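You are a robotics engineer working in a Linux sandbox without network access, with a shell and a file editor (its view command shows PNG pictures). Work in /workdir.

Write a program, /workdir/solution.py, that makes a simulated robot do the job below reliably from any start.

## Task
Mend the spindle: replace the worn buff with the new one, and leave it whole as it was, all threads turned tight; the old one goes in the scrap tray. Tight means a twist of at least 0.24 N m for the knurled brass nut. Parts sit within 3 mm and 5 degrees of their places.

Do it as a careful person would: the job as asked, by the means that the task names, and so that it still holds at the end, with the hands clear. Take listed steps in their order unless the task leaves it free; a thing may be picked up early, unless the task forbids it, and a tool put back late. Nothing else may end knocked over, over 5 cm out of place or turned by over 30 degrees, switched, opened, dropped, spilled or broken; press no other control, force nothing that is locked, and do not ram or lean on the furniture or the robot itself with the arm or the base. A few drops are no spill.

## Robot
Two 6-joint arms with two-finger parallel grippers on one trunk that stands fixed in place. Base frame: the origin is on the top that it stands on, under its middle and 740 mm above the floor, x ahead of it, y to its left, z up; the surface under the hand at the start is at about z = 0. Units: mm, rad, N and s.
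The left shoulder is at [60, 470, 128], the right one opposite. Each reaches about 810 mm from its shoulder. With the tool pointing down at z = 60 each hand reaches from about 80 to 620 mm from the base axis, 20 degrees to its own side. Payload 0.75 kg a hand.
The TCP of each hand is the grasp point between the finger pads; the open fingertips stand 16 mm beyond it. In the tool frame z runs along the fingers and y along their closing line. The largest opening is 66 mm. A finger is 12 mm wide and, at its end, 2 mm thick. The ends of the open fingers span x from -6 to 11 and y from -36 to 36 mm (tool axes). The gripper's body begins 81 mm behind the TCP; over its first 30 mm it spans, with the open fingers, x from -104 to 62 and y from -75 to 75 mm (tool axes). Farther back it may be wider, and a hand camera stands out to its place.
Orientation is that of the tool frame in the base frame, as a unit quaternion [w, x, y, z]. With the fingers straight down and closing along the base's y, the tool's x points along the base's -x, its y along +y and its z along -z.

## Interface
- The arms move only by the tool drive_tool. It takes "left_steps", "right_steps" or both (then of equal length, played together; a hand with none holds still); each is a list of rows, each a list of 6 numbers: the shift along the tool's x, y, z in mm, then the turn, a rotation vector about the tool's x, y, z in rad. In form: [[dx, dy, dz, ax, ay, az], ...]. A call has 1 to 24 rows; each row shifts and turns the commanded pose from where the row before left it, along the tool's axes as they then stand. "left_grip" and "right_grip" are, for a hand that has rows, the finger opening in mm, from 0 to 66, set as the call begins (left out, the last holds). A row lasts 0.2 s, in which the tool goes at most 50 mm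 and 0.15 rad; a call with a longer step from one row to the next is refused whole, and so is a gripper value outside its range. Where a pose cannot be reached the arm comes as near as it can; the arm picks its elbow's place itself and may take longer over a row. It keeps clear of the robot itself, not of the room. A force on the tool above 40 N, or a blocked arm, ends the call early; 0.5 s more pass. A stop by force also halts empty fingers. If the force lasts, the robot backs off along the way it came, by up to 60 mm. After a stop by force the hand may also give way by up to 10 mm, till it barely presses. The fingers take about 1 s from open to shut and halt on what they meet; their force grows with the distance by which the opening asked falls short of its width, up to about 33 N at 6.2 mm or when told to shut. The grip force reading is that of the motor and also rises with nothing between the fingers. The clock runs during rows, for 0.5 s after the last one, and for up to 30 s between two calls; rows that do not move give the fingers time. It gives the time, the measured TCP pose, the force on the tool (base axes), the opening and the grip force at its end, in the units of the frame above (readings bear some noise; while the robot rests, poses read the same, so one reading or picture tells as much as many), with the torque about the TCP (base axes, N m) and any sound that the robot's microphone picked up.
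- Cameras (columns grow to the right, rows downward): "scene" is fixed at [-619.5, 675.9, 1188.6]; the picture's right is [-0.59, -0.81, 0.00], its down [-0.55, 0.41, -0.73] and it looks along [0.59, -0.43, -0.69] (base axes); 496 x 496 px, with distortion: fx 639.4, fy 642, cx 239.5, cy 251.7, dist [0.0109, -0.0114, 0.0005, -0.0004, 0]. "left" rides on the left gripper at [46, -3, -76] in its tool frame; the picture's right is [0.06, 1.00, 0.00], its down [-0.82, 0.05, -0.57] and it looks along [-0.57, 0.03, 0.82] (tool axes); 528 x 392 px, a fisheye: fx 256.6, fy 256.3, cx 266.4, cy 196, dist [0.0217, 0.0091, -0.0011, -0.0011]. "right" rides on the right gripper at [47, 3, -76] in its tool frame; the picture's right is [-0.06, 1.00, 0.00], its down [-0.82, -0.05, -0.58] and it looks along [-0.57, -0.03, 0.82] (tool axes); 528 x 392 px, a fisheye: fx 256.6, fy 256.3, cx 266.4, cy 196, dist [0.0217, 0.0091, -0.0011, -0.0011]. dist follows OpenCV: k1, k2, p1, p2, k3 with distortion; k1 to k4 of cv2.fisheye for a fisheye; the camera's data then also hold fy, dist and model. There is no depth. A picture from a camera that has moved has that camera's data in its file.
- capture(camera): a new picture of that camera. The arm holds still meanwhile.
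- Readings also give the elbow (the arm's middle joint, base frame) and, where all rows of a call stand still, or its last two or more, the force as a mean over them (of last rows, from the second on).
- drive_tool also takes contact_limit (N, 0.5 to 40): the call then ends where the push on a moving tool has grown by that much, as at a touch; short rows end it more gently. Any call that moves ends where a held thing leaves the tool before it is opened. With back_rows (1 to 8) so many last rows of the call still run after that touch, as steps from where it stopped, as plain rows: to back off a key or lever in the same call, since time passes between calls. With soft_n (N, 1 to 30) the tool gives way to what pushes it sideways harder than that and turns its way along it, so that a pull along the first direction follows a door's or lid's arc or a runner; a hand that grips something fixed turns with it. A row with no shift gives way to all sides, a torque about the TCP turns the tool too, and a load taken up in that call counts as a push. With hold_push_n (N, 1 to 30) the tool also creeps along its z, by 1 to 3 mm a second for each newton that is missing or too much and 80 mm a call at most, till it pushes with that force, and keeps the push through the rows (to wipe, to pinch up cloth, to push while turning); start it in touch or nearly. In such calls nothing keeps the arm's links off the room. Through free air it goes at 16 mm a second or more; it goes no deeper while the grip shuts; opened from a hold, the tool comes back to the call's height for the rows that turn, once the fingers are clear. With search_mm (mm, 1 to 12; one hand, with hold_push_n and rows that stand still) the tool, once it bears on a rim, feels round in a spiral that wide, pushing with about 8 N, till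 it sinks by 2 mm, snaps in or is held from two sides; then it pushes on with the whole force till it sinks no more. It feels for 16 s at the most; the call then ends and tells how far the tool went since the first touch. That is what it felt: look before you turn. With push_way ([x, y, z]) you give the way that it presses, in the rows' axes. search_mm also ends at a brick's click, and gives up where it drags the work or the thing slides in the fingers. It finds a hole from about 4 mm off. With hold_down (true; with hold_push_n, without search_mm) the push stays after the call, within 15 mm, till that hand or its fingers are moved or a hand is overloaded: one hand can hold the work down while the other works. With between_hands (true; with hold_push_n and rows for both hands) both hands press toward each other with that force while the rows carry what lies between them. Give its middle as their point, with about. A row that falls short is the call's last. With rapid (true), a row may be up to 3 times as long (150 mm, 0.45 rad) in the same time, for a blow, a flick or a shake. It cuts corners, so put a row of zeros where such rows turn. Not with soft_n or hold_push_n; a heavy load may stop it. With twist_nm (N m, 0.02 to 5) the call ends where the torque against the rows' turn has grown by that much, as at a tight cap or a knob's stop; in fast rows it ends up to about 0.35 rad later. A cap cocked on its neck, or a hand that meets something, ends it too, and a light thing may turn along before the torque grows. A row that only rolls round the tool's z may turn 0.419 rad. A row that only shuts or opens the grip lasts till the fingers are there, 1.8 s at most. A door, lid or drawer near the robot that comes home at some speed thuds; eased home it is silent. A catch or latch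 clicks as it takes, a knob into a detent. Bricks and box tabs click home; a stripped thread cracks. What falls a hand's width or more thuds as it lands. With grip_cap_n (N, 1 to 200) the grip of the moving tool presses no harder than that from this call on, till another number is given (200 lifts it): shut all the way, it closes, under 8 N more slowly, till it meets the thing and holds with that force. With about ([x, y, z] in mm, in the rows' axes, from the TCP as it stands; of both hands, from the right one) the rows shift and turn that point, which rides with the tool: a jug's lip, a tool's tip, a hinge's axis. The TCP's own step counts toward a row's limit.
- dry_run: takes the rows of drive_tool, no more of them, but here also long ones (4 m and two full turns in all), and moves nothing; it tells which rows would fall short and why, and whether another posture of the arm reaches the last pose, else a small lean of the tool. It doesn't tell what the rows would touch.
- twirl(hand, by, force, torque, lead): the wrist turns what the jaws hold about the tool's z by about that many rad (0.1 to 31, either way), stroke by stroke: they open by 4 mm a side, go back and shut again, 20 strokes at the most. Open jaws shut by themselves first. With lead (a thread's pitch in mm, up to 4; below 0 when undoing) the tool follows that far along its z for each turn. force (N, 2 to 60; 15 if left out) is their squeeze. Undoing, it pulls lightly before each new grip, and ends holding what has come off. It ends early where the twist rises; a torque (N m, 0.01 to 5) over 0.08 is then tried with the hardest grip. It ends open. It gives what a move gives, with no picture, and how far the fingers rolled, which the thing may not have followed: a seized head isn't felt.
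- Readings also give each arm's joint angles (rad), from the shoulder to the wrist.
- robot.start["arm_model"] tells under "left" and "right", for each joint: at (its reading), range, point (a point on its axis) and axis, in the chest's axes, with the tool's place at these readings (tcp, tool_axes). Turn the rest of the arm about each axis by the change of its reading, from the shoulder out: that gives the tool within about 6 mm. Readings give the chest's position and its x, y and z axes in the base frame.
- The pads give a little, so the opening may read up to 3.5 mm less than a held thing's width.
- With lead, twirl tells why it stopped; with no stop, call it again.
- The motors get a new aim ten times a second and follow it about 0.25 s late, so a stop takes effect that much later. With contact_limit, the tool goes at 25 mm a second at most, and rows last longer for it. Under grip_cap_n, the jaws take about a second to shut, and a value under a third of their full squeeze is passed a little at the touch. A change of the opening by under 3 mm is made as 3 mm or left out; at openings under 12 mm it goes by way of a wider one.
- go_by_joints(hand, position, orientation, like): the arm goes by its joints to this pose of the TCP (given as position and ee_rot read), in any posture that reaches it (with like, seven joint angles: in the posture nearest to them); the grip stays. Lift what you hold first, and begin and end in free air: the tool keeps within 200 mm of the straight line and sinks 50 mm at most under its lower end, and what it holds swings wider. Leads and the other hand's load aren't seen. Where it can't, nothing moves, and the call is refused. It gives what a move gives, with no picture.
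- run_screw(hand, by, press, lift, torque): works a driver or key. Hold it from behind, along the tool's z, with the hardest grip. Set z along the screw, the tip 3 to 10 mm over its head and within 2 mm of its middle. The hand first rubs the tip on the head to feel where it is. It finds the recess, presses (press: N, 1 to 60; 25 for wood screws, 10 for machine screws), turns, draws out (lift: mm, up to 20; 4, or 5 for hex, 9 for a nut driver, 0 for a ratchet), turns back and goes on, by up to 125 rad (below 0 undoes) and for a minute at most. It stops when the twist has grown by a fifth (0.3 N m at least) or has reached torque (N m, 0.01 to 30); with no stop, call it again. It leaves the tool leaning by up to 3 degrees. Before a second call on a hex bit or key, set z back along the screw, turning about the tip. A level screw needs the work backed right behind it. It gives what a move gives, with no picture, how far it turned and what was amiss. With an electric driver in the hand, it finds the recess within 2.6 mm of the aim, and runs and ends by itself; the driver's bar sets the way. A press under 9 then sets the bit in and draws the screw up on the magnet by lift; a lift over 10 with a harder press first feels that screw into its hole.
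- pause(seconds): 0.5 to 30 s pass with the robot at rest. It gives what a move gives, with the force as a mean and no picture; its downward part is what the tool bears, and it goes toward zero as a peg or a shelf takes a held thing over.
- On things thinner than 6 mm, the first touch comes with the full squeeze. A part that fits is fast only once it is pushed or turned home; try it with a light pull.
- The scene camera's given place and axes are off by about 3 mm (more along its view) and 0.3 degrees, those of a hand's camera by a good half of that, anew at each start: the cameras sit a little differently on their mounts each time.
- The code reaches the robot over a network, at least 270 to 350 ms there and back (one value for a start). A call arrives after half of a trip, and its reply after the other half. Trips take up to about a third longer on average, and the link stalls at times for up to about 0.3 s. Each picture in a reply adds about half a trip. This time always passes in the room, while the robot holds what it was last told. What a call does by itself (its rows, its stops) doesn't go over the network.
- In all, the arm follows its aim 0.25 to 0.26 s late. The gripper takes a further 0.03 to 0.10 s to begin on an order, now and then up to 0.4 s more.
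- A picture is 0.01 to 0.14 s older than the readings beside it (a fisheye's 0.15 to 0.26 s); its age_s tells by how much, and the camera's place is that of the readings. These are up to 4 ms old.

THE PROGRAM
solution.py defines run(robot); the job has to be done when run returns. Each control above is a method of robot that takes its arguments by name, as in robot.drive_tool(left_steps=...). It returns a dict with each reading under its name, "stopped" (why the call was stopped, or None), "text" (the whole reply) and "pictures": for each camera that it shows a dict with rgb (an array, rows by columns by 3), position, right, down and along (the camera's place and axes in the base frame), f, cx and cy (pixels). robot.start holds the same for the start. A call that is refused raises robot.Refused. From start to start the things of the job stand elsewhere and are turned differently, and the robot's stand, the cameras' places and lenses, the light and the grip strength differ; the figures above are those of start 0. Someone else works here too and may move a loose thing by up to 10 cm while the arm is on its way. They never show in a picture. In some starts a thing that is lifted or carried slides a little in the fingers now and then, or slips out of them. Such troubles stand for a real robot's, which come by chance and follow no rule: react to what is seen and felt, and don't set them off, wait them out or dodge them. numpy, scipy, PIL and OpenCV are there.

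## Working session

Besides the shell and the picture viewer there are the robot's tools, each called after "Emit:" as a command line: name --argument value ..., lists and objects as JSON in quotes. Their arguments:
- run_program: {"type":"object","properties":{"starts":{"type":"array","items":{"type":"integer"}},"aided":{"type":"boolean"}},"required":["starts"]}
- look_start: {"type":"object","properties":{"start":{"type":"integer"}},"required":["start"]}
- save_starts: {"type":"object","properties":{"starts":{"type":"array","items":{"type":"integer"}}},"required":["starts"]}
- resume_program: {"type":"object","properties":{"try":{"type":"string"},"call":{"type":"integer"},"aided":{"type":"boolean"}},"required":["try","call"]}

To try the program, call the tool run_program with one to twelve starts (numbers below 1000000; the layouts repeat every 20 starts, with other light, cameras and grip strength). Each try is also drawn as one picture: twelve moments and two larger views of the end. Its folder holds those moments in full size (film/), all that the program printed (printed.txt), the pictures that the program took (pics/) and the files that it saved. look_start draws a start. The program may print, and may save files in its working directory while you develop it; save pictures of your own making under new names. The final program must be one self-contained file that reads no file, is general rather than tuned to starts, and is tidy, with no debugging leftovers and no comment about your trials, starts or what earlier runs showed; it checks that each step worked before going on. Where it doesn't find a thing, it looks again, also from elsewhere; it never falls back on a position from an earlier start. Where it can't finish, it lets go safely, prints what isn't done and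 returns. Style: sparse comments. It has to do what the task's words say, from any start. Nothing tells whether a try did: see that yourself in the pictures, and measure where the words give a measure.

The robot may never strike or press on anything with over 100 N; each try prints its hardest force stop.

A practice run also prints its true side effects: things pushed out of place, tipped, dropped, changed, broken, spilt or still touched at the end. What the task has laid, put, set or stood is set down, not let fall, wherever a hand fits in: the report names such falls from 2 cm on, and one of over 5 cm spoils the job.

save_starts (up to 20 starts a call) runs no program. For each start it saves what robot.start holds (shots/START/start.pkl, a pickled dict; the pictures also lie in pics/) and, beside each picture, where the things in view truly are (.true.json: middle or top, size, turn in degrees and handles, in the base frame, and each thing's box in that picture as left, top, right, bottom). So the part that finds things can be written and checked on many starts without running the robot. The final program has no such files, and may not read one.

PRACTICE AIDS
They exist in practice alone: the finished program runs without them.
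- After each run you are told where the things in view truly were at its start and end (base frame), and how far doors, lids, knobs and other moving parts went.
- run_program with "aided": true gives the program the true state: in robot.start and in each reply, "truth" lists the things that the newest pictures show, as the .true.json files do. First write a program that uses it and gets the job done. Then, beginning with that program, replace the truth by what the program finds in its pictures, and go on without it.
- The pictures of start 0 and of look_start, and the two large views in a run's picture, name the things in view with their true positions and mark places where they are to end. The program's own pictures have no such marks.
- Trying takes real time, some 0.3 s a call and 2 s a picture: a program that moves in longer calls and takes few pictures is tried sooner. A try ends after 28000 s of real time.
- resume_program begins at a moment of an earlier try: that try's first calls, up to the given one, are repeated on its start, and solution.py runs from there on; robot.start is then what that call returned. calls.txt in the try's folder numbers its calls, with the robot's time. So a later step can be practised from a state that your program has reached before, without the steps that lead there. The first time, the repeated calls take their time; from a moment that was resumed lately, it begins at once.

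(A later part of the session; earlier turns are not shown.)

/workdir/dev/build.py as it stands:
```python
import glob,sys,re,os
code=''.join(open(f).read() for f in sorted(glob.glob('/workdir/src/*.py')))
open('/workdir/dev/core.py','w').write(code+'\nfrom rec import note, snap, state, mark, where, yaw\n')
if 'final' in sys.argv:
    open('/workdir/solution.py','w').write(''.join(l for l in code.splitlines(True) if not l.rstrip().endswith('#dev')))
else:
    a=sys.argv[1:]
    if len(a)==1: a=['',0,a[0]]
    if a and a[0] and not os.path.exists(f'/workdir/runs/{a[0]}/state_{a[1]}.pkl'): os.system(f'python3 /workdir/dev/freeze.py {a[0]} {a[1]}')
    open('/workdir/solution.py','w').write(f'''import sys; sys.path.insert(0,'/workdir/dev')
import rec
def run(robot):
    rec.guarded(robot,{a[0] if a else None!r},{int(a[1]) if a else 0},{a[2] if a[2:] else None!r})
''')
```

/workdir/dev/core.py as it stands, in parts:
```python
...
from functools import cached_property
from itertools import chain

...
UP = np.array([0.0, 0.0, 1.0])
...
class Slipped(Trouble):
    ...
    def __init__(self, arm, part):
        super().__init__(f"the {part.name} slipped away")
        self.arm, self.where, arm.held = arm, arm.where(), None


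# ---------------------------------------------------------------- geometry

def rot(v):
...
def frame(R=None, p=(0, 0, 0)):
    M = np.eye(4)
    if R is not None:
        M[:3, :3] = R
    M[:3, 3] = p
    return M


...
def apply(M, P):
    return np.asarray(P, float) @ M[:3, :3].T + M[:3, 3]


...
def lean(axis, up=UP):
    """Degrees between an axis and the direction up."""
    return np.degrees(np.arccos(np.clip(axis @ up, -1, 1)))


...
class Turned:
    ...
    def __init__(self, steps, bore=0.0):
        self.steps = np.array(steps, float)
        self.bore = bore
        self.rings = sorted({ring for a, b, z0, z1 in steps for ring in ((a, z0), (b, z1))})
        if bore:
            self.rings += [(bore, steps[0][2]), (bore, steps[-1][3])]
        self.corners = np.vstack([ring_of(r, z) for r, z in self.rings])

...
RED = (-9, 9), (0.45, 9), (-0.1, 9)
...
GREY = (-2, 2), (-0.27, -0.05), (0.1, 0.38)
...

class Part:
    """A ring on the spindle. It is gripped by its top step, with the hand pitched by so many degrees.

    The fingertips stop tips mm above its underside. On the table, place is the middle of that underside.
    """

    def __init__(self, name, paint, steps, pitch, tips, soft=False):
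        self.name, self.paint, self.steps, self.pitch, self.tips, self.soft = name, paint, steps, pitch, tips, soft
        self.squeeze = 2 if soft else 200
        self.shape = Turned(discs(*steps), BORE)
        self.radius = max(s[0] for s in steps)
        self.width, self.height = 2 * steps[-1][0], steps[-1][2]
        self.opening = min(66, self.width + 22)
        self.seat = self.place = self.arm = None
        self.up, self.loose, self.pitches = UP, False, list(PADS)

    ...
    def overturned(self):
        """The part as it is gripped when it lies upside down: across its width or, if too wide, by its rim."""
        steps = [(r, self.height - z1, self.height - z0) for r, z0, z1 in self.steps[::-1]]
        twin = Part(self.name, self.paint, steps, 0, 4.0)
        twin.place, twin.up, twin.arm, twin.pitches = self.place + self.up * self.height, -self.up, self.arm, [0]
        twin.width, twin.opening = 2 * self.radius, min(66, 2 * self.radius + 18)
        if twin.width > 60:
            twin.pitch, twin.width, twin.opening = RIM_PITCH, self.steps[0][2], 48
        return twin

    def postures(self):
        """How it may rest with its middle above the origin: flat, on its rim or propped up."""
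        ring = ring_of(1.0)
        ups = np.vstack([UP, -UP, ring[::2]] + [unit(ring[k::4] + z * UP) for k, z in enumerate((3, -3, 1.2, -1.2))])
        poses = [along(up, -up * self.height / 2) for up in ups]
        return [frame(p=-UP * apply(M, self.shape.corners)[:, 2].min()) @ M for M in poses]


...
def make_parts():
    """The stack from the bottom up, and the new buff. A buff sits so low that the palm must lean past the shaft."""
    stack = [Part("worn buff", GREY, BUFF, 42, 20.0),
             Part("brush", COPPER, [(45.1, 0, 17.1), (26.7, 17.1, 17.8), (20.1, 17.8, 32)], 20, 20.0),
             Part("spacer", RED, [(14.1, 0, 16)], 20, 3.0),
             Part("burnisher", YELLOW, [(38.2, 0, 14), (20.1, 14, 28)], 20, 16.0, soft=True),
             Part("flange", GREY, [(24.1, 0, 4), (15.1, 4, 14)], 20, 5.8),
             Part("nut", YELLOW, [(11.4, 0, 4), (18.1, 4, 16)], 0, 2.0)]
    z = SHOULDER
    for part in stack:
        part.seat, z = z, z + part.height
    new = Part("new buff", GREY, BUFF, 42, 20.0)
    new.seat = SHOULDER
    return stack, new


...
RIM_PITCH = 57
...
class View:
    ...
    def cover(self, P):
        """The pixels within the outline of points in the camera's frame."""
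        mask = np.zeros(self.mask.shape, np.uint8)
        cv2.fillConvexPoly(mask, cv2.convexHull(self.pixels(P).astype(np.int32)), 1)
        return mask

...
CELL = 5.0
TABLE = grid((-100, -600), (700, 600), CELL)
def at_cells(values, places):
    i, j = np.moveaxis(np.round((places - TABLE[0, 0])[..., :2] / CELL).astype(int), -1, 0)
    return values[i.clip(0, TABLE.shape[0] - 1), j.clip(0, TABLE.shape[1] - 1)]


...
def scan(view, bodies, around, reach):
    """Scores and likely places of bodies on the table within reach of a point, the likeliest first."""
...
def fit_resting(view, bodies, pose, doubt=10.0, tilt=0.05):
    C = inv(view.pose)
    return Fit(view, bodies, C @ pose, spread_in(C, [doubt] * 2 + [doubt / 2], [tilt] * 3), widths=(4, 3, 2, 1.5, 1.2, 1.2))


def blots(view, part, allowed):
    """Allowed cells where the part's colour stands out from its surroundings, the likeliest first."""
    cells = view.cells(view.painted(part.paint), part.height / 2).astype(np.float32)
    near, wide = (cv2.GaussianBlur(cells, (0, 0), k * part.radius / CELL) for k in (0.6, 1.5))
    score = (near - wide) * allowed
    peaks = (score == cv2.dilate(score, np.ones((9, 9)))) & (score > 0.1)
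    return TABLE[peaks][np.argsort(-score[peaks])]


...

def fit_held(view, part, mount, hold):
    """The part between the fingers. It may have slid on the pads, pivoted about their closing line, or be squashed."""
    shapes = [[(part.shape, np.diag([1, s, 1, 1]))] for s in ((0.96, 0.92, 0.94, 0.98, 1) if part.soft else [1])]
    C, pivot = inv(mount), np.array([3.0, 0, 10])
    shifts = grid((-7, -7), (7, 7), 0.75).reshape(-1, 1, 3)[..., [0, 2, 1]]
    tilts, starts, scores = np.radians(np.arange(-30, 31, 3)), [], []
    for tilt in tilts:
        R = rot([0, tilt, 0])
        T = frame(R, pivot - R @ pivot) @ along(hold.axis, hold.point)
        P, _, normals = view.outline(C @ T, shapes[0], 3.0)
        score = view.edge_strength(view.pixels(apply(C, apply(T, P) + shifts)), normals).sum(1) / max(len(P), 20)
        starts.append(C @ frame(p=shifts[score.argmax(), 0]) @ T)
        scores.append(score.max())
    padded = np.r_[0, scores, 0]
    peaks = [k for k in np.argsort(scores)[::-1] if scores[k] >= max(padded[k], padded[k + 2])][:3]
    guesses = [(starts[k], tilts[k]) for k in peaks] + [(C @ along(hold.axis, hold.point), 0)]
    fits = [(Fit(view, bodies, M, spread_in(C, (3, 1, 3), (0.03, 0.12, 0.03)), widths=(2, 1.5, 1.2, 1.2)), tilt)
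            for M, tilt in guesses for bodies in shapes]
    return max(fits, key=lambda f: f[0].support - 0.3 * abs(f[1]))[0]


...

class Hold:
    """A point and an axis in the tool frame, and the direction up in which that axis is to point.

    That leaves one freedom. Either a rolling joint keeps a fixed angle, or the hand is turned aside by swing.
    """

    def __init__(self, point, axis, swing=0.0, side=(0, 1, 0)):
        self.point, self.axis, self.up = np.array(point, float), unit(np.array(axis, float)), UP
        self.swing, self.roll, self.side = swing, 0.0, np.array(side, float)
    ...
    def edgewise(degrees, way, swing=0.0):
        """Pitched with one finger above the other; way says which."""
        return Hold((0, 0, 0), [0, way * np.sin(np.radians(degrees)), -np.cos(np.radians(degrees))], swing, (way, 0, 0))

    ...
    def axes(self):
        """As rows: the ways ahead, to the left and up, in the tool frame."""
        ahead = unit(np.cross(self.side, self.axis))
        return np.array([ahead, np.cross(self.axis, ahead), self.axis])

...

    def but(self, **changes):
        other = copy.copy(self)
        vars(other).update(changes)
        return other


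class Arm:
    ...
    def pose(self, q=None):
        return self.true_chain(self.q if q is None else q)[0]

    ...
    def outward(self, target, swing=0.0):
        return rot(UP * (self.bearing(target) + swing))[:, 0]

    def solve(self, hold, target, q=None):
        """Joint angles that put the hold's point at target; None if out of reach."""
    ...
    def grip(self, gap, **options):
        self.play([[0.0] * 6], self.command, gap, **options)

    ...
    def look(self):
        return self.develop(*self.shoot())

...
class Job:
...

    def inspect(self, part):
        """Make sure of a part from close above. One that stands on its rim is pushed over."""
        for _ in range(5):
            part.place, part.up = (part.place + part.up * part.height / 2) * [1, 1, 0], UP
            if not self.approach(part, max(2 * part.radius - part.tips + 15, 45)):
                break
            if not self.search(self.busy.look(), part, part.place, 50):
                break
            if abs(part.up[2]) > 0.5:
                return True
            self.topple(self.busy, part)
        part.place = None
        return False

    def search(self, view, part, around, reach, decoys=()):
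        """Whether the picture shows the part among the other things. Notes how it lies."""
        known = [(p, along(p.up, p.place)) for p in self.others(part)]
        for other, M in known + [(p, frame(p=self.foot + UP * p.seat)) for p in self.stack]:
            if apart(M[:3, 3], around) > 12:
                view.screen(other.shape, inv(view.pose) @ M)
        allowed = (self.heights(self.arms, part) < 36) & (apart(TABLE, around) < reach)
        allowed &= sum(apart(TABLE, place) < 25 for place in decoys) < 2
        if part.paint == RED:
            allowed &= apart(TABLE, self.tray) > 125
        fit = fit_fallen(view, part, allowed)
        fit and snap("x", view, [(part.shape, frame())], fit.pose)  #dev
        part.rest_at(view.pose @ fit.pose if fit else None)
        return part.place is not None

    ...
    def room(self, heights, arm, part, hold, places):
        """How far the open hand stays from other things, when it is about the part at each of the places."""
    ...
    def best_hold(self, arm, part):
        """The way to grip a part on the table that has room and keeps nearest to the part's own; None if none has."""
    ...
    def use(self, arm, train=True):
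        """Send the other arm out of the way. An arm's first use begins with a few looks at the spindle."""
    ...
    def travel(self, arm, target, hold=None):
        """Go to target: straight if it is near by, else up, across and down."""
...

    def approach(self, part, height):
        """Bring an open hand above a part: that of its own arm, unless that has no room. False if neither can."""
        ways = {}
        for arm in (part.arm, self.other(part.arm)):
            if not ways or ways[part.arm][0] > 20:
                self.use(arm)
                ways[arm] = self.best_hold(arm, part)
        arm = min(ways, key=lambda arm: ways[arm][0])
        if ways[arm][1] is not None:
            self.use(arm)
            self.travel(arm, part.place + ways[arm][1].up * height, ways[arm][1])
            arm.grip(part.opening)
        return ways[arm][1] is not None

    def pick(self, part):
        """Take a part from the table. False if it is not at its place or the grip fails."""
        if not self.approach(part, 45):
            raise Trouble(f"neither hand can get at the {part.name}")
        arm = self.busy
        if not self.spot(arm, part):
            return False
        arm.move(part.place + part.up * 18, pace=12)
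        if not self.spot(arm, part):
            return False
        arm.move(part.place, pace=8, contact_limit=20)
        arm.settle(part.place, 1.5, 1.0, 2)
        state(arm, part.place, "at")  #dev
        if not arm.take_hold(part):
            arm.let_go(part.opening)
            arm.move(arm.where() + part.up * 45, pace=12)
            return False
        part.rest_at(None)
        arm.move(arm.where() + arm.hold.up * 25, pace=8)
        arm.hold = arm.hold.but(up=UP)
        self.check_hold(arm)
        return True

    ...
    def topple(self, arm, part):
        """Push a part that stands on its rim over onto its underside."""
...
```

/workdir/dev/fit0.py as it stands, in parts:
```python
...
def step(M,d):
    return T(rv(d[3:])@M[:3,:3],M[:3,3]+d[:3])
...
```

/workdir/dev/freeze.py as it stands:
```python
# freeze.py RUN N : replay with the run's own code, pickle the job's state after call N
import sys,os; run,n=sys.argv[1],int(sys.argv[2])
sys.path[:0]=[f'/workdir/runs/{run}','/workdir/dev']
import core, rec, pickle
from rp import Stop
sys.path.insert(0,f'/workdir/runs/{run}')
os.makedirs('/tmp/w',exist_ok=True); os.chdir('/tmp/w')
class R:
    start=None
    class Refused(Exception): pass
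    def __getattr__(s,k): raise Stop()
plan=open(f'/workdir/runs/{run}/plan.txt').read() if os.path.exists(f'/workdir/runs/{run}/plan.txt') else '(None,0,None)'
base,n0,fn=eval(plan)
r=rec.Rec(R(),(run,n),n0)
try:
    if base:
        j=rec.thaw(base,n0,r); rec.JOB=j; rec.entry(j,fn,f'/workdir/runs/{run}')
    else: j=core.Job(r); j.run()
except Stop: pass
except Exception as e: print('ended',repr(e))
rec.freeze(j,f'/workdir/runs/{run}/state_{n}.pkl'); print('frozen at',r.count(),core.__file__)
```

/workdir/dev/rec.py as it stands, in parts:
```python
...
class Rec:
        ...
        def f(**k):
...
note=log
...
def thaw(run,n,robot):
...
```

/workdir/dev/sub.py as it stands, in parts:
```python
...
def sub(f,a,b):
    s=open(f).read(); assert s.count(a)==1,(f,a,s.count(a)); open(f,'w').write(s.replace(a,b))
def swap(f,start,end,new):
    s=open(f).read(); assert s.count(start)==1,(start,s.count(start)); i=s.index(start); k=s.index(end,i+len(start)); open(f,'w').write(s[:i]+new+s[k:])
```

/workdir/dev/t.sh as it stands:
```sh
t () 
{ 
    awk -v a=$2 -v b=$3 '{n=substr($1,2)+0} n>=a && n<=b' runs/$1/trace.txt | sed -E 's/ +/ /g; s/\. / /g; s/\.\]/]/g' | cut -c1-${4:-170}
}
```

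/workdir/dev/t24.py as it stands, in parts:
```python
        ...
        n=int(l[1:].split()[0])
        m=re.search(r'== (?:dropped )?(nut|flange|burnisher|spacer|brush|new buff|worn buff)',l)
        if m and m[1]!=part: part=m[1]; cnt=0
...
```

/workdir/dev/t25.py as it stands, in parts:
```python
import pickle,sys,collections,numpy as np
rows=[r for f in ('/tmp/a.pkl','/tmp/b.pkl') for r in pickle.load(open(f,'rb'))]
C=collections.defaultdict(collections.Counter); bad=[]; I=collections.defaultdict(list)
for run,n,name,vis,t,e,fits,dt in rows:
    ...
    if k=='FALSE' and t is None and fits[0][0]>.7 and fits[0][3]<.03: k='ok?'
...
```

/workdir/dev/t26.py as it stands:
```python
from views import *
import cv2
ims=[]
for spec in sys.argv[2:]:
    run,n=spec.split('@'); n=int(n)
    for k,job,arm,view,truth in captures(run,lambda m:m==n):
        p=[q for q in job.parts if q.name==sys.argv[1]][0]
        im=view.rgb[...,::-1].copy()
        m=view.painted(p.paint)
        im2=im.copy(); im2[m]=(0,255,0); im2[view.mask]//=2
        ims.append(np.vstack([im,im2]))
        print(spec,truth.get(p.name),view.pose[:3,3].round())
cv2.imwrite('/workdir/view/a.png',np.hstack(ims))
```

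View /workdir/view/a.png

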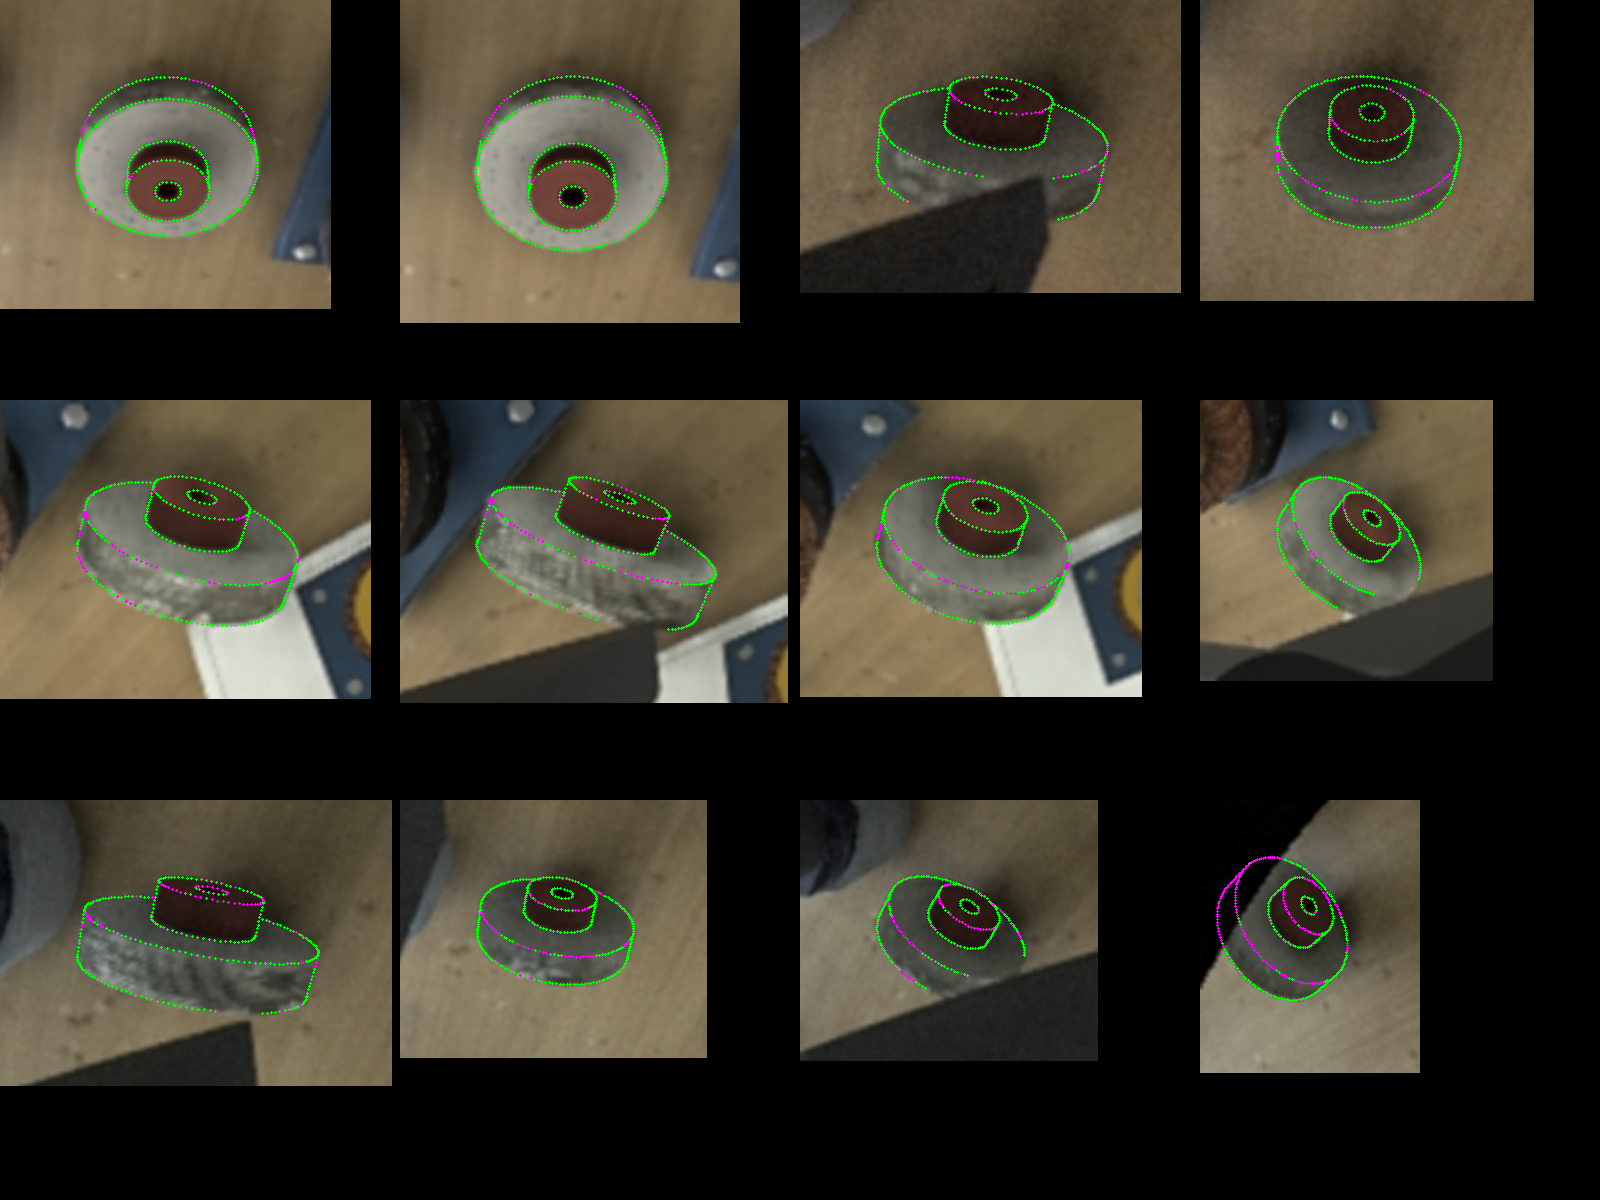

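```bash
cd /workdir && cp -r src src_030 && cat > /tmp/e.py <<'E'
import sys; sys.path.insert(0,'dev')
from sub import *
sub(B,'''    def __init__(self, name, paint, steps, pitch, tips, soft=False):
        self.name, self.paint, self.steps, self.pitch, self.tips, self.soft = name, paint, steps, pitch, tips, soft
''','''    def __init__(self, name, paints, steps, pitch, tips, soft=False):
        self.name, self.paints, self.steps, self.pitch, self.tips, self.soft = name, paints, steps, pitch, tips, soft
''')
sub(B,'''    The fingertips stop tips mm above its underside. On the table, place is the middle of that underside.
''','''    The fingertips stop tips mm above its underside. On the table, place is the middle of that underside.
    Its paints are its main colour and, if that is a telling one, the colour of its top step.
''')
sub(B,'twin = Part(self.name, self.paint, steps','twin = Part(self.name, self.paints, steps')
for n,p in (('worn buff','GREY'),('brush','COPPER'),('spacer','RED'),('burnisher','YELLOW'),('flange','GREY'),('nut','YELLOW')):
    sub(B,f'Part("{n}", {p},',f'Part("{n}", [{p}],')
sub(B,'Part("new buff", GREY,','Part("new buff", [GREY, RED],')
swap(C,'def blots(','def fit_held(','''def blots(view, paint, radius, z, allowed):
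    """Points at height z over allowed cells where a colour stands out from its surroundings, the likeliest first."""
    cells = (view.cells(view.painted(paint), z) & allowed).astype(np.float32)
    near, wide = (cv2.GaussianBlur(cells, (0, 0), k * radius / CELL) for k in (0.6, 1.5))
    score = (near - wide) * allowed
    peaks = (score == cv2.dilate(score, np.ones((9, 9)))) & (score > 0.1)
    return TABLE[peaks][np.argsort(-score[peaks])] + UP * z


def colour_match(view, part, M):
    """The share of the part's colours within its outline at pose M, and just outside it."""
    corners, middle = apply(M, part.shape.corners), apply(M, UP * part.height / 2)
    inner, rim, outer = (view.cover(middle + (corners - middle) * k) > 0 for k in (1, 1.2, 1.6))
    paint = np.any([view.painted(paint) for paint in part.paints], 0)
    return [paint[zone].sum() / max((zone & ~view.mask).sum(), 20) for zone in (inner, outer & ~rim)]


def fit_fallen(view, part, allowed):
    """The best fit of a part that may lie in any way on the allowed cells, or None."""
    fits, eye = [], view.pose[:3, 3]
    for paint, radius, z in zip(part.paints, (part.radius, part.width / 2), (part.height / 2, part.height - 7)):
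        for blot, M in product(blots(view, paint, radius, z, allowed)[:5], part.postures()):
            painted = apply(M, UP * z)
            guess = blot + (eye - blot) * (painted[2] - z) / (eye[2] - z) - painted
            for _, place in scan(view, [(part.shape, M)], guess, 0):
                fits.append(fit_resting(view, [(part.shape, frame())], frame(p=place) @ M, 12, 0.15))
    fits = [f for f in fits if f.support > 0.6 and f.count > 3 * part.radius
            and at_cells(allowed, apply(view.pose @ f.pose, UP * part.height / 2))
            and -10 < apply(view.pose @ f.pose, part.shape.corners)[:, 2].min() < 36]
    fits.sort(key=lambda f: f.count * (0.6 - f.support))
    view.fits = [(f, *colour_match(view, part, f.pose)) for f in fits]  #dev
    note("   fallen", *["%.2f/%d %s %.2f/%.2f" % (f.support, f.count, np.r_[(view.pose @ f.pose)[:3, 3], lean((view.pose @ f.pose)[:3, 2])].round(), i, o) for f, i, o in view.fits[:12:4]])  #dev
    for fit in fits:
        inside, outside = colour_match(view, part, fit.pose)
        if inside + fit.support > 1.18 and inside > 0.28 and (outside < 0.12 or fit.support > 0.8 and part.radius > 30):
            return fit
    return None


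''')
sub(A,'from itertools import chain','from itertools import chain, product')
sub(J,'if part.paint == RED:','if part.paints == [RED]:')
E
python3 /tmp/e.py && cat dev/sub.py && python3 dev/build.py drops2 && cd dev && sed -i 's/p\.paint)/p.paints[0])/' t26.py && (python3 t24.py /tmp/a.pkl '030_start?' & python3 t24.py /tmp/b.pkl '030_start1?' ; wait) 2>&1 | tail; python3 t25.py 60
```

```text
A,B,C,D,J=['/workdir/src/'+n for n in ('a_base.py','b_things.py','c_vision.py','d_arm.py','e_job.py')]
def sub(f,a,b):
    s=open(f).read(); assert s.count(a)==1,(f,a,s.count(a)); open(f,'w').write(s.replace(a,b))
def swap(f,start,end,new):
    s=open(f).read(); assert s.count(start)==1,(start,s.count(start)); i=s.index(start); k=s.index(end,i+len(start)); open(f,'w').write(s[:i]+new+s[k:])
new buff {'ok': 54, 'none': 11, 'TILT': 3, 'FALSE': 2, 'MISS': 4} [0.57 0.66 0.74]
time 8.291411448169399 11.664220809936523
FALSE 4@67 new buff vis0.2 t180 | 0.74/141 0.72/0.00 e309/165 (357 -198 2) | 
FALSE 7@61 new buff vis0.7 t97 | 0.73/307 0.79/0.09 e470/69 (297 -407 29) | 
MISS 17@51 new buff vis0.6 t90 |  | 
MISS 17@65 new buff vis0.7 t90 |  | 
MISS 7@70 new buff vis1.0 t97 |  | 
MISS 7@83 new buff vis0.8 t97 |  | 
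TILT 2@80 new buff vis0.5 t97 | 0.73/142 0.96/0.12 e26/32 (311 97 40) | 0.73/138 0.99/0.13 e19/13 (305 96 47)
TILT 4@61 new buff vis1.0 t180 | 0.87/222 1.00/0.02 e4/28 (150 38 32) | 0.84/242 0.99/0.02 e6/2 (154 37 37)
TILT 7@64 new buff vis1.0 t97 | 0.60/251 0.62/0.07 e4/81 (114 26 56) | 
```

```bash
cd /workdir && cat > /tmp/e.py <<'E'
import sys; sys.path.insert(0,'dev')
from sub import *
sub(C,'''    paint = np.any([view.painted(paint) for paint in part.paints], 0)
''','''    paint = view.painted(part.paints[0])
''')
sub(C,"The share of the part's colours within","The share of the part's main colour within")
swap(J,'    def inspect(self, part):','    def search(self','''    def inspect(self, part):
        """Make sure of a part from close above. One that stands on its rim is pushed over."""
        for _ in range(5):
            middle = (part.place + part.up * part.height / 2) * [1, 1, 0]
            upright = part.but(place=middle, up=UP, pitch=0)
            if not self.approach(upright, max(2 * part.radius - part.tips + 15, 45), aslant=True):
                break
            if not self.search(self.busy.look(), part, middle, 50):
                break
            if abs(part.up[2]) > 0.5:
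                return True
            self.topple(self.busy, part)
        part.place = None
        return False

''')
swap(J,'    def approach(self, part, height):','    def pick(self','''    def approach(self, part, height, aslant=False):
        """Bring an open hand above a part: that of its own arm, unless that has no room. False if neither can.

        If aslant, the hand stays back so that the fingers point at the part.
        """
        ways = {}
        for arm in (part.arm, self.other(part.arm)):
            if not ways or ways[part.arm][0] > 20:
                self.use(arm)
                ways[arm] = self.best_hold(arm, part)
        arm = min(ways, key=lambda arm: ways[arm][0])
        hold = ways[arm][1]
        if hold is not None:
            back = aslant * hold.axes[0, 2] / hold.axes[2, 2] * arm.outward(part.place, hold.swing)
            self.use(arm)
            self.travel(arm, part.place + (hold.up + back) * height, hold)
            arm.grip(part.opening)
        return hold is not None

''')
sub(D,'''
    def but(self, **changes):
        other = copy.copy(self)
        vars(other).update(changes)
        return other
''','')
sub(D,'class Hold:','class Hold(Variable):')
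sub(B,'class Part:','class Part(Variable):')
sub(A,'''# ---------------------------------------------------------------- geometry
''','''class Variable:
    def but(self, **changes):
        other = copy.copy(self)
        vars(other).update(changes)
        return other


# ---------------------------------------------------------------- geometry
''')
E
python3 /tmp/e.py && python3 dev/build.py drops2 && cd dev && (python3 t24.py /tmp/a.pkl '028_start?' '029_start?' & python3 t24.py /tmp/b.pkl '028_start1?' '029_start1?'; wait) 2>&1 | tail; python3 t25.py 30; ls -d ../runs/02[89]*
```

```text
nut {'TILT': 4, 'ok': 27, 'none': 25, 'MISS': 3, 'FALSE': 2} [0.48 0.6  0.9 ]
flange {'ok': 15, 'ok?': 14, 'none': 1} [0.91 0.92 0.95]
burnisher {'ok': 51, 'ok?': 26, 'none': 15, 'MISS': 5, 'FALSE': 1} [0.39 0.91 0.98]
spacer {'none': 60, 'ok': 14, 'MISS': 10, 'FALSE': 1, 'TILT': 1} [0.28 0.66 0.86]
brush {'ok': 28, 'ok?': 14, 'MISS': 7, 'none': 11} [0.49 0.56 0.63]
time 1.8499704980138523 5.110891580581665
FALSE 17@343 burnisher vis0.8 t143 | 0.62/116 0.58/0.00 e312/14 (477 76 29) | 
FALSE 1@1009 spacer vis0.0 tNone | 0.90/74 0.89/0.15 e999/999 (193 -225 20) | 
FALSE 1@198 nut vis0.6 t90 | 0.69/122 0.57/0.00 e611/75 (580 193 6) | 
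FALSE 7@180 nut vis0.0 t90 | 0.69/106 0.49/0.07 e501/6 (519 217 23) | 
MISS 17@303 burnisher vis0.8 t143 |  | 
MISS 17@306 burnisher vis0.8 t143 |  | 
MISS 17@313 burnisher vis0.8 t143 |  | 
MISS 19@681 spacer vis1.0 t90 |  | 
MISS 19@699 spacer vis1.0 t90 |  | 0.74/109 0.98/0.51 e3/1 (206 -149 14)
MISS 19@714 spacer vis1.0 t90 |  | 0.65/110 0.86/0.70 e18/3 (174 -134 14)
MISS 19@723 spacer vis1.0 t90 |  | 
MISS 19@735 spacer vis1.0 t90 |  | 
MISS 19@748 spacer vis1.0 t90 |  | 
MISS 19@783 spacer vis1.0 t90 |  | 
MISS 19@798 spacer vis1.0 t90 |  | 
MISS 1@186 nut vis1.0 t90 |  | 0.64/154 0.14/0.03 e21/3 (43 -47 16)
MISS 1@956 spacer vis1.0 t90 |  | 
MISS 4@1442 brush vis0.8 t139 |  | 
MISS 4@1444 brush vis0.8 t139 |  | 0.63/250 0.48/0.00 e7/1 (171 -8 37)
MISS 4@1456 brush vis0.8 t139 |  | 
MISS 4@1466 brush vis0.8 t139 |  | 
MISS 4@1478 brush vis0.7 t139 |  | 0.60/266 0.50/0.00 e14/9 (171 -2 29)
MISS 4@1486 brush vis0.8 t139 |  | 
MISS 4@1497 brush vis0.8 t139 |  | 
MISS 4@717 spacer vis1.0 t0 |  | 
MISS 6@118 nut vis1.0 t90 |  | 
MISS 6@191 nut vis1.0 t90 |  | 
MISS 7@620 burnisher vis1.0 t178 |  | 
MISS 7@631 burnisher vis0.8 t161 |  | 
TILT 0@110 nut vis0.5 t0 | 0.94/79 0.95/0.00 e7/24 (145 22 -1) | 0.89/73 0.97/0.00 e2/9 (137 18 0)
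../runs/028_start0
../runs/028_start1
../runs/028_start15
../runs/028_start16
../runs/028_start17
../runs/028_start18
../runs/028_start19
../runs/028_start2
../runs/028_start4
../runs/028_start6
../runs/028_start7
../runs/028_start9
../runs/029_start0
../runs/029_start1
../runs/029_start16
../runs/029_start17
../runs/029_start19
../runs/029_start4
../runs/029_start6
../runs/029_start7
```

```bash
cd /workdir && cat solution.py && python3 -c "
import sys; sys.path.insert(0,'dev'); import core; print('ok')" && grep -n "aslant\|class Variable\|paints" src/*.py | cut -c1-150
```

```text
import sys; sys.path.insert(0,'/workdir/dev')
import rec
def run(robot):
    rec.guarded(robot,'',0,'drops2')
ok
src/a_base.py:26:class Variable:
src/b_things.py:17:    Its paints are its main colour and, if that is a telling one, the colour of its top step.
src/b_things.py:20:    def __init__(self, name, paints, steps, pitch, tips, soft=False):
src/b_things.py:21:        self.name, self.paints, self.steps, self.pitch, self.tips, self.soft = name, paints, steps, pitch, tips, soft
src/b_things.py:41:        twin = Part(self.name, self.paints, steps, 0, 4.0)
src/c_vision.py:256:    paint = view.painted(part.paints[0])
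src/c_vision.py:263:    for paint, radius, z in zip(part.paints, (part.radius, part.width / 2), (part.height / 2, part.height - 7)):
src/e_job.py:187:            if not self.approach(upright, max(2 * part.radius - part.tips + 15, 45), aslant=True):
src/e_job.py:205:        if part.paints == [RED]:
src/e_job.py:406:    def approach(self, part, height, aslant=False):
src/e_job.py:409:        If aslant, the hand stays back so that the fingers point at the part.
src/e_job.py:419:            back = aslant * hold.axes[0, 2] / hold.axes[2, 2] * arm.outward(part.place, hold.swing)
```

Emit:
run_program --starts '[0,2,4,7,17,19]' --aided true

```text
start 0: the program ran to its end; ended at 353 s after 157 calls; force stops 0; side effects: none; picture: runs/031_start0/film.png
truly, at the start (base frame, mm): buff middle [104.0, 108.0, 16.0], turned -61.0 degrees; round horsehair brush middle [260.0, 0.0, 88.0], turned -90.0 degrees; felt burnisher middle [260.0, 0.0, 134.0], turned -90.0 degrees; clamping flange middle [260.0, 0.0, 155.0], turned -90.0 degrees; knurled brass nut middle [260.0, 0.0, 170.0], turned -90.0 degrees; worn buff middle [260.0, 0.0, 56.0], turned -90.0 degrees; scrap tray top [270.0, -330.0, 4.0], turned -90.0 degrees; leaflet middle [445.0, 340.0, 133.0], turned -86.0 degrees; scrap tray middle [270.0, -330.0, 18.0], turned -90.0 degrees
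truly, at the end (base frame, mm): buff middle [191.0, 141.0, 16.0], turned -85.0 degrees; round horsehair brush middle [260.0, 0.0, 88.0], turned -90.0 degrees; spindle spacer middle [260.0, 0.0, 112.0], turned -90.0 degrees; felt burnisher middle [260.0, 0.0, 134.0], turned -90.0 degrees; clamping flange middle [260.0, 0.0, 155.0], turned -90.0 degrees; knurled brass nut middle [260.0, 0.0, 170.0], turned -90.0 degrees; worn buff middle [260.0, 0.0, 56.0], turned -90.0 degrees; scrap tray top [270.0, -330.0, 4.0], turned -90.0 degrees; leaflet middle [445.0, 340.0, 133.0], turned -86.0 degrees; scrap tray middle [270.0, -330.0, 18.0], turned -90.0 degrees
the new buff slipped away

start 2: the program ran to its end; ended at 257 s after 95 calls; force stops 0; side effects: none; picture: runs/031_start2/film.png
truly, at the start (base frame, mm): buff middle [248.0, 323.0, 16.0], turned -81.0 degrees; round horsehair brush middle [210.0, 50.0, 88.0], turned -90.0 degrees; felt burnisher middle [210.0, 50.0, 134.0], turned -90.0 degrees; clamping flange middle [210.0, 50.0, 155.0], turned -90.0 degrees; knurled brass nut middle [210.0, 50.0, 170.0], turned -90.0 degrees; worn buff middle [210.0, 50.0, 56.0], turned -90.0 degrees; scrap tray top [220.0, -280.0, 4.0], turned -90.0 degrees; leaflet middle [503.0, 218.0, 133.0], turned -105.0 degrees; scrap tray middle [220.0, -280.0, 18.0], turned -90.0 degrees
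truly, at the end (base frame, mm): buff middle [316.0, 111.0, 44.0], turned 166.0 degrees; round horsehair brush middle [210.0, 50.0, 88.0], turned -90.0 degrees; felt burnisher middle [210.0, 50.0, 134.0], turned -90.0 degrees; clamping flange middle [210.0, 50.0, 155.0], turned -90.0 degrees; knurled brass nut middle [210.0, 50.0, 170.0], turned -90.0 degrees; worn buff middle [210.0, 50.0, 56.0], turned -90.0 degrees; scrap tray top [220.0, -280.0, 4.0], turned -90.0 degrees; scrap tray middle [220.0, -280.0, 18.0], turned -90.0 degrees; leaflet middle [503.0, 218.0, 133.0], turned -105.0 degrees

start 4: the program ran to its end; ended at 150 s after 63 calls; force stops 0; side effects: wp mop is still touched; picture: runs/031_start4/film.png
truly, at the start (base frame, mm): buff middle [175.0, 236.0, 16.0], turned 46.0 degrees; round horsehair brush middle [310.0, 100.0, 88.0], turned -90.0 degrees; felt burnisher middle [310.0, 100.0, 134.0], turned -90.0 degrees; clamping flange middle [310.0, 100.0, 155.0], turned -90.0 degrees; knurled brass nut middle [310.0, 100.0, 170.0], turned -90.0 degrees; worn buff middle [310.0, 100.0, 56.0], turned -90.0 degrees; scrap tray top [320.0, -230.0, 4.0], turned -90.0 degrees; scrap tray middle [320.0, -230.0, 18.0], turned -90.0 degrees; leaflet middle [488.0, 500.0, 133.0], turned -95.0 degrees
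truly, at the end (base frame, mm): buff middle [188.0, 33.0, 242.0], turned -5.0 degrees; round horsehair brush middle [310.0, 100.0, 88.0], turned -90.0 degrees; felt burnisher middle [310.0, 100.0, 134.0], turned -90.0 degrees; clamping flange middle [310.0, 100.0, 155.0], turned -90.0 degrees; knurled brass nut middle [310.0, 100.0, 170.0], turned -90.0 degrees; worn buff middle [310.0, 100.0, 56.0], turned -90.0 degrees; scrap tray top [320.0, -230.0, 4.0], turned -90.0 degrees; scrap tray middle [320.0, -230.0, 18.0], turned -90.0 degrees
FAILED KeyError(57)

start 7: the program ran to its end; ended at 306 s after 132 calls; force stops 0; side effects: none; picture: runs/031_start7/film.png
truly, at the start (base frame, mm): buff middle [335.0, 142.0, 16.0], turned -19.0 degrees; round horsehair brush middle [310.0, 0.0, 88.0], turned -90.0 degrees; felt burnisher middle [310.0, 0.0, 134.0], turned -90.0 degrees; clamping flange middle [310.0, 0.0, 155.0], turned -90.0 degrees; knurled brass nut middle [310.0, 0.0, 170.0], turned -90.0 degrees; worn buff middle [310.0, 0.0, 56.0], turned -90.0 degrees; scrap tray top [320.0, -330.0, 4.0], turned -90.0 degrees; scrap tray middle [320.0, -330.0, 18.0], turned -90.0 degrees; leaflet middle [555.0, 266.0, 133.0], turned -78.0 degrees
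truly, at the end (base frame, mm): buff middle [237.0, 138.0, 16.0], turned -34.0 degrees; round horsehair brush middle [310.0, 0.0, 88.0], turned -90.0 degrees; spindle spacer middle [310.0, 0.0, 112.0], turned -90.0 degrees; felt burnisher middle [310.0, 0.0, 134.0], turned -90.0 degrees; clamping flange middle [310.0, 0.0, 155.0], turned -90.0 degrees; knurled brass nut middle [310.0, 0.0, 170.0], turned -90.0 degrees; worn buff middle [310.0, 0.0, 56.0], turned -90.0 degrees; scrap tray top [320.0, -330.0, 4.0], turned -90.0 degrees; scrap tray middle [320.0, -330.0, 18.0], turned -90.0 degrees; leaflet middle [555.0, 266.0, 133.0], turned -78.0 degrees

start 17: the program ran to its end; ended at 77 s after 38 calls; force stops 0; side effects: none; picture: runs/031_start17/film.png
truly, at the start (base frame, mm): buff middle [175.0, 252.0, 16.0], turned 124.0 degrees; round horsehair brush middle [310.0, -50.0, 88.0], turned -90.0 degrees; felt burnisher middle [310.0, -50.0, 134.0], turned -90.0 degrees; clamping flange middle [310.0, -50.0, 155.0], turned -90.0 degrees; knurled brass nut middle [310.0, -50.0, 170.0], turned -90.0 degrees; worn buff middle [310.0, -50.0, 56.0], turned -90.0 degrees; scrap tray top [320.0, -380.0, 4.0], turned -90.0 degrees; scrap tray middle [320.0, -380.0, 18.0], turned -90.0 degrees
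truly, at the end (base frame, mm): buff middle [176.0, 252.0, 16.0], turned 129.0 degrees; round horsehair brush middle [310.0, -50.0, 88.0], turned -90.0 degrees; felt burnisher middle [310.0, -50.0, 134.0], turned -90.0 degrees; clamping flange middle [310.0, -50.0, 155.0], turned -90.0 degrees; knurled brass nut middle [310.0, -50.0, 170.0], turned -90.0 degrees; worn buff middle [310.0, -50.0, 56.0], turned -90.0 degrees; scrap tray top [320.0, -380.0, 4.0], turned -90.0 degrees; scrap tray middle [320.0, -380.0, 18.0], turned -90.0 degrees; leaflet middle [512.0, 142.0, 133.0], turned -93.0 degrees

start 19: the program ran to its end; ended at 191 s after 82 calls; force stops 0; side effects: none; picture: runs/031_start19/film.png
truly, at the start (base frame, mm): buff middle [40.0, 242.0, 16.0], turned -115.0 degrees; round horsehair brush middle [310.0, 150.0, 88.0], turned -90.0 degrees; felt burnisher middle [310.0, 150.0, 134.0], turned -90.0 degrees; clamping flange middle [310.0, 150.0, 155.0], turned -90.0 degrees; knurled brass nut middle [310.0, 150.0, 170.0], turned -90.0 degrees; worn buff middle [310.0, 150.0, 56.0], turned -90.0 degrees; scrap tray top [320.0, -180.0, 4.0], turned -90.0 degrees; leaflet middle [499.0, 556.0, 133.0], turned -81.0 degrees; scrap tray middle [320.0, -180.0, 18.0], turned -90.0 degrees
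truly, at the end (base frame, mm): buff middle [318.0, 393.0, 16.0], turned -45.0 degrees; round horsehair brush middle [310.0, 150.0, 88.0], turned -90.0 degrees; felt burnisher middle [310.0, 150.0, 134.0], turned -90.0 degrees; clamping flange middle [310.0, 150.0, 155.0], turned -90.0 degrees; knurled brass nut middle [310.0, 150.0, 170.0], turned -90.0 degrees; worn buff middle [310.0, 150.0, 56.0], turned -90.0 degrees; scrap tray top [320.0, -180.0, 4.0], turned -90.0 degrees; leaflet middle [499.0, 556.0, 133.0], turned -81.0 degrees; scrap tray middle [320.0, -180.0, 18.0], turned -90.0 degrees
```

```bash
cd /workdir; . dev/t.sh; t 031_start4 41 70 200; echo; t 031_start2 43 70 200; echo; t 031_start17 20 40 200
```

```text
[41 90s] DROPPED new buff 95 [175 -35 0] [([173, 235, 43], 0)]
[41 90s] == dropped new buff
[45 98s] fallen 0.87/243 [165 37 37 178] 0.99/0.02 0.85/243 [165 37 37 178] 0.99/0.02 0.81/243 [165 37 37 176] 0.99/0.02
[46 98s] way left 0 deg 0.0 cost 0
[50 113s] fallen 0.81/171 [165 36 33 179] 0.99/0.01 0.79/174 [165 36 33 178] 0.99/0.01 0.71/180 [163 42 32 151] 0.99/0.01
[50 113s] found new buff [165.16 36.37 32.95] lean 180 off by [-9.84 71.37 32.95]
[50 113s] RECOVERED new buff [165.16 36.37 16.95] 180 [([173, 235, 43], 0)]
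[50 113s] == recovered new buff
[50 113s] == new buff park left
[51 113s] way left 57 deg 0.0 cost 0
[57 131s] confirm new buff 0.75/244 [-0.13 2.08 0.03] z 1.0 tilt 0.4
[59 136s] under [ 0.68 -0.9 0.88] tilt [ 0 -0.2] gap 48.0 F [-0 0 -1] M [0 0.02 0 ] q6 -1.54
[61 140s] grip new buff 17.4 33.0
[62 144s] FAILED new buff the left hand cannot reach [165 38 221] [('fetch', 1109), ('flip', 1504), ('line', 886)] [([173, 235, 43], 0)]
[62 144s] FAILED KeyError(57) [('entry', 85), ('drops2', 199), ('cycle', 194), ('withdraw', 1815), ('park', 1595), ('on', 679)]

[46 101s] fallen 0.83/345 [309 88 48 98] 0.73/0.26
[47 101s] way left 42 deg 0.0 cost 14
[51 115s] fallen
[54 124s] fallen 0.82/327 [309 88 48 98] 0.72/0.22
[55 124s] way left 42 deg 0.0 cost 14
[59 138s] fallen 0.78/356 [308 89 47 98] 0.71/0.25
[62 146s] fallen
[64 157s] fallen
[66 166s] fallen
[68 174s] fallen
[70 183s] fallen

[20 42s] sight 0.82/999 [0.14 0.26 0.19] q45 [0.07 1.26] 0
[21 42s] way left 0 deg 0.0 cost 4
[25 51s] confirm new buff 0.18/291 [3.05 1.57 0.19] z 6.9 tilt 1.0
[25 51s] confirm new buff 0.78/322 [-0.46 -1.72 -4.48] z 1.8 tilt 1.2
[27 54s] confirm new buff 0.76/302 [ 0.3 0.3 -0.83] z 1.0 tilt 1.1
[28 57s] at [ 0.8 0.43 -0.95] tilt [-0 -0] gap 62.0 F [ 0 0 -1] M [0.02 0.02 0.03] q6 0.00
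[29 59s] grip new buff 38.4 32.9
[31 62s] held new buff 0.76/263 [ 0.77 -0.11 -0.45] [0.04 1.17 0 ] gap 38.4
[32 64s] # drive_tool stopped in row 6 (left hand): the held thing left the tool; the commanded pose is now the []
[33 65s] FAILED new buff the new buff slipped away [('send', 822), ('play', 807), ('check_grip', 812)] [([176, 251, 42], 0)]
[38 77s] END
```

```bash
cd /workdir && . dev/t.sh; t 031_start7 42 135 170 | grep -v "confirm\|held\|spot"; echo; grep -h "DROPPED\|RECOVERED\|PARKED\|FAILED" runs/031_start{0,19}/trace.txt | cut -c1-170
```

```text
[44 102s] DROPPED new buff 115 [115 25 0] [([138, -33, 16], 0)]
[44 102s] == dropped new buff
[48 109s] fallen 0.91/366 [128 -24 2 2] 0.74/0.00 0.90/365 [128 -24 2 1] 0.74/0.00
[49 109s] way left 0 deg 0.0 cost 1
[53 122s] fallen 0.85/294 [128 -27 -0 0] 0.75/0.00 0.83/294 [128 -27 -0 0] 0.75/0.00
[53 122s] found new buff [127.63 -27.38 -0.47] lean 0 off by [ 12.63 -52.38 -0.47]
[53 122s] RECOVERED new buff [127.63 -27.38 15.53] 0 [([138, -33, 16], 0)]
[53 122s] == recovered new buff
[53 122s] == new buff park left
[54 122s] way left 42 deg 0.0 cost 1
[62 144s] at [-0.46 0.37 0.28] tilt [ 0.1 -0.1] gap 62.1 F [ 0 -0 -0] M [-0.02 0.04 0.03] q6 -0.10
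[63 145s] grip new buff 38.1 33.5
[71 165s] lowered [-0.38 -0.46 1.24] tilt [ 0 -0.2] gap 38.1 F [-1 -0 -3] M [ 0.01 -0 -0.01] q6 -0.06
[75 170s] PARKED new buff [([237, 139, 16], 0)]
[76 170s] way left 0 deg 0.0 cost 4
[84 188s] at [ 0.23 1.08 -0.41] tilt [0 0] gap 62.1 F [-2 -1 -1] M [ 0.04 -0.05 -0.01] q6 -0.00
[85 190s] grip new buff 38.1 32.8
[91 211s] at drop [140.86 -50.91 171.66] [ 1.4 0.41 2.28 -0 -1.37 0 ] 
[93 213s] # drive_tool None ['heard: thud']
[98 228s] DROPPED new buff 105 [140 -50 0] [([159, -102, 16], 0)]
[98 228s] == dropped new buff
[102 236s] fallen 0.90/365 [147 -93 2 1] 0.73/0.00 0.88/364 [147 -92 3 2] 0.73/0.00
[103 236s] way left 20 deg 0.0 cost 4
[107 250s] fallen 0.85/352 [147 -95 -0 1] 0.74/0.00 0.84/353 [147 -95 -0 1] 0.74/0.00
[107 250s] found new buff [146.87 -95.31 -0.08] lean 0 off by [ 6.87 -45.31 -0.08]
[107 250s] RECOVERED new buff [146.87 -95.31 15.92] 0 [([159, -102, 16], 0)]
[107 250s] == recovered new buff
[107 250s] == new buff park left
[108 250s] way left 42 deg 0.0 cost 0
[116 270s] at [0.09 0.32 0.34] tilt [ 0 -0.1] gap 62.1 F [-0 0 0] M [ 0.05 0.02 -0.04] q6 -0.09
[117 271s] grip new buff 37.4 32.5
[125 291s] lowered [-1.17 -0.75 1.06] tilt [-0 -0] gap 37.4 F [-0 -0 -3] M [ 0.04 -0.03 -0.03] q6 -0.02
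[129 296s] PARKED new buff [([237, 138, 16], 0)]
[132 306s] END

[44 100s] DROPPED new buff 115 [140. -60.   0.] [([155, -123, 16], 0)]
[53 121s] RECOVERED new buff [ 157.31 -128.64   15.71] 0 [([155, -123, 16], 0)]
[98 218s] PARKED new buff [([192, 139, 16], 0)]
[121 275s] DROPPED new buff 105 [130.  30.   0.] [([137, -8, 16], 0)]
[130 294s] RECOVERED new buff [138.97 -13.92  15.98] 0 [([137, -8, 16], 0)]
[154 342s] PARKED new buff [([191, 141, 16], 0)]
[43 100s] DROPPED new buff 115 [195.  -5.   0.] [([202, -76, 16], 0)]
[52 125s] RECOVERED new buff [204.98 -72.04  16.74] 0 [([202, -76, 16], 0)]
[74 172s] PARKED new buff [([297, 305, 16], 0)]
```

```bash
cd /workdir/dev && cat > /tmp/t.py <<'E'
from views import *
j=rec.thaw('031_start4',50,None); a=j.left
print(a.limits.T)
for way in (1,-1):
    hold=Hold.edgewise(RIM_PITCH+6,-way); hold.point=np.array([4.3,way*9,96])-45*hold.axes[0]
    print(hold.axis,hold.axes,hold.point,hold.fixed)
    for t in ([165,38,221],[165,38,150],[165,38,20],[195,135,192],[195,135,0]):
        print(t,a.solve(hold,np.array(t,float)))
E
python3 - <<'E'
import sys; sys.path.insert(0,'/workdir/dev'); exec(open('/tmp/t.py').read())
E
python3 t26.py 'new buff' 031_start2@51 031_start2@59 031_start4@57
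```

```text
[[-3.05 -1.82  0.03 -3.05 -1.83 -3.05]
 [ 3.05  1.22  3.11  3.05  2.2   3.05]]
[ 0.   -0.89 -0.45] [[ 0.   -0.45  0.89]
 [-1.   -0.    0.  ]
 [ 0.   -0.89 -0.45]] [ 4.3  29.43 55.9 ] 3
[165, 38, 221] None
[165, 38, 150] None
[165, 38, 20] None
[195, 135, 192] None
[195, 135, 0] None
[ 0.    0.89 -0.45] [[-0.    0.45  0.89]
 [ 1.    0.    0.  ]
 [ 0.    0.89 -0.45]] [  4.3  -29.43  55.9 ] 3
[165, 38, 221] [ 1.29 -0.43  2.2   0.    0.26 -1.52]
[165, 38, 150] [ 1.29 -0.34  2.38  0.   -0.01 -1.53]
[165, 38, 20] [ 1.28  0.05  2.57  0.   -0.59 -1.54]
[195, 135, 192] [ 1.14 -0.71  2.48  0.    0.27 -1.52]
[195, 135, 0] [ 1.11 -0.02  2.85  0.   -0.8  -1.55]
031_start2@51 (array([302.1 ,  98.55,  44.  ]), 97) [205. 235. 151.]
031_start2@59 (array([302.1 ,  98.55,  44.  ]), 97) [205. 236. 150.]
031_start4@57 None [171. 166.  84.]
```

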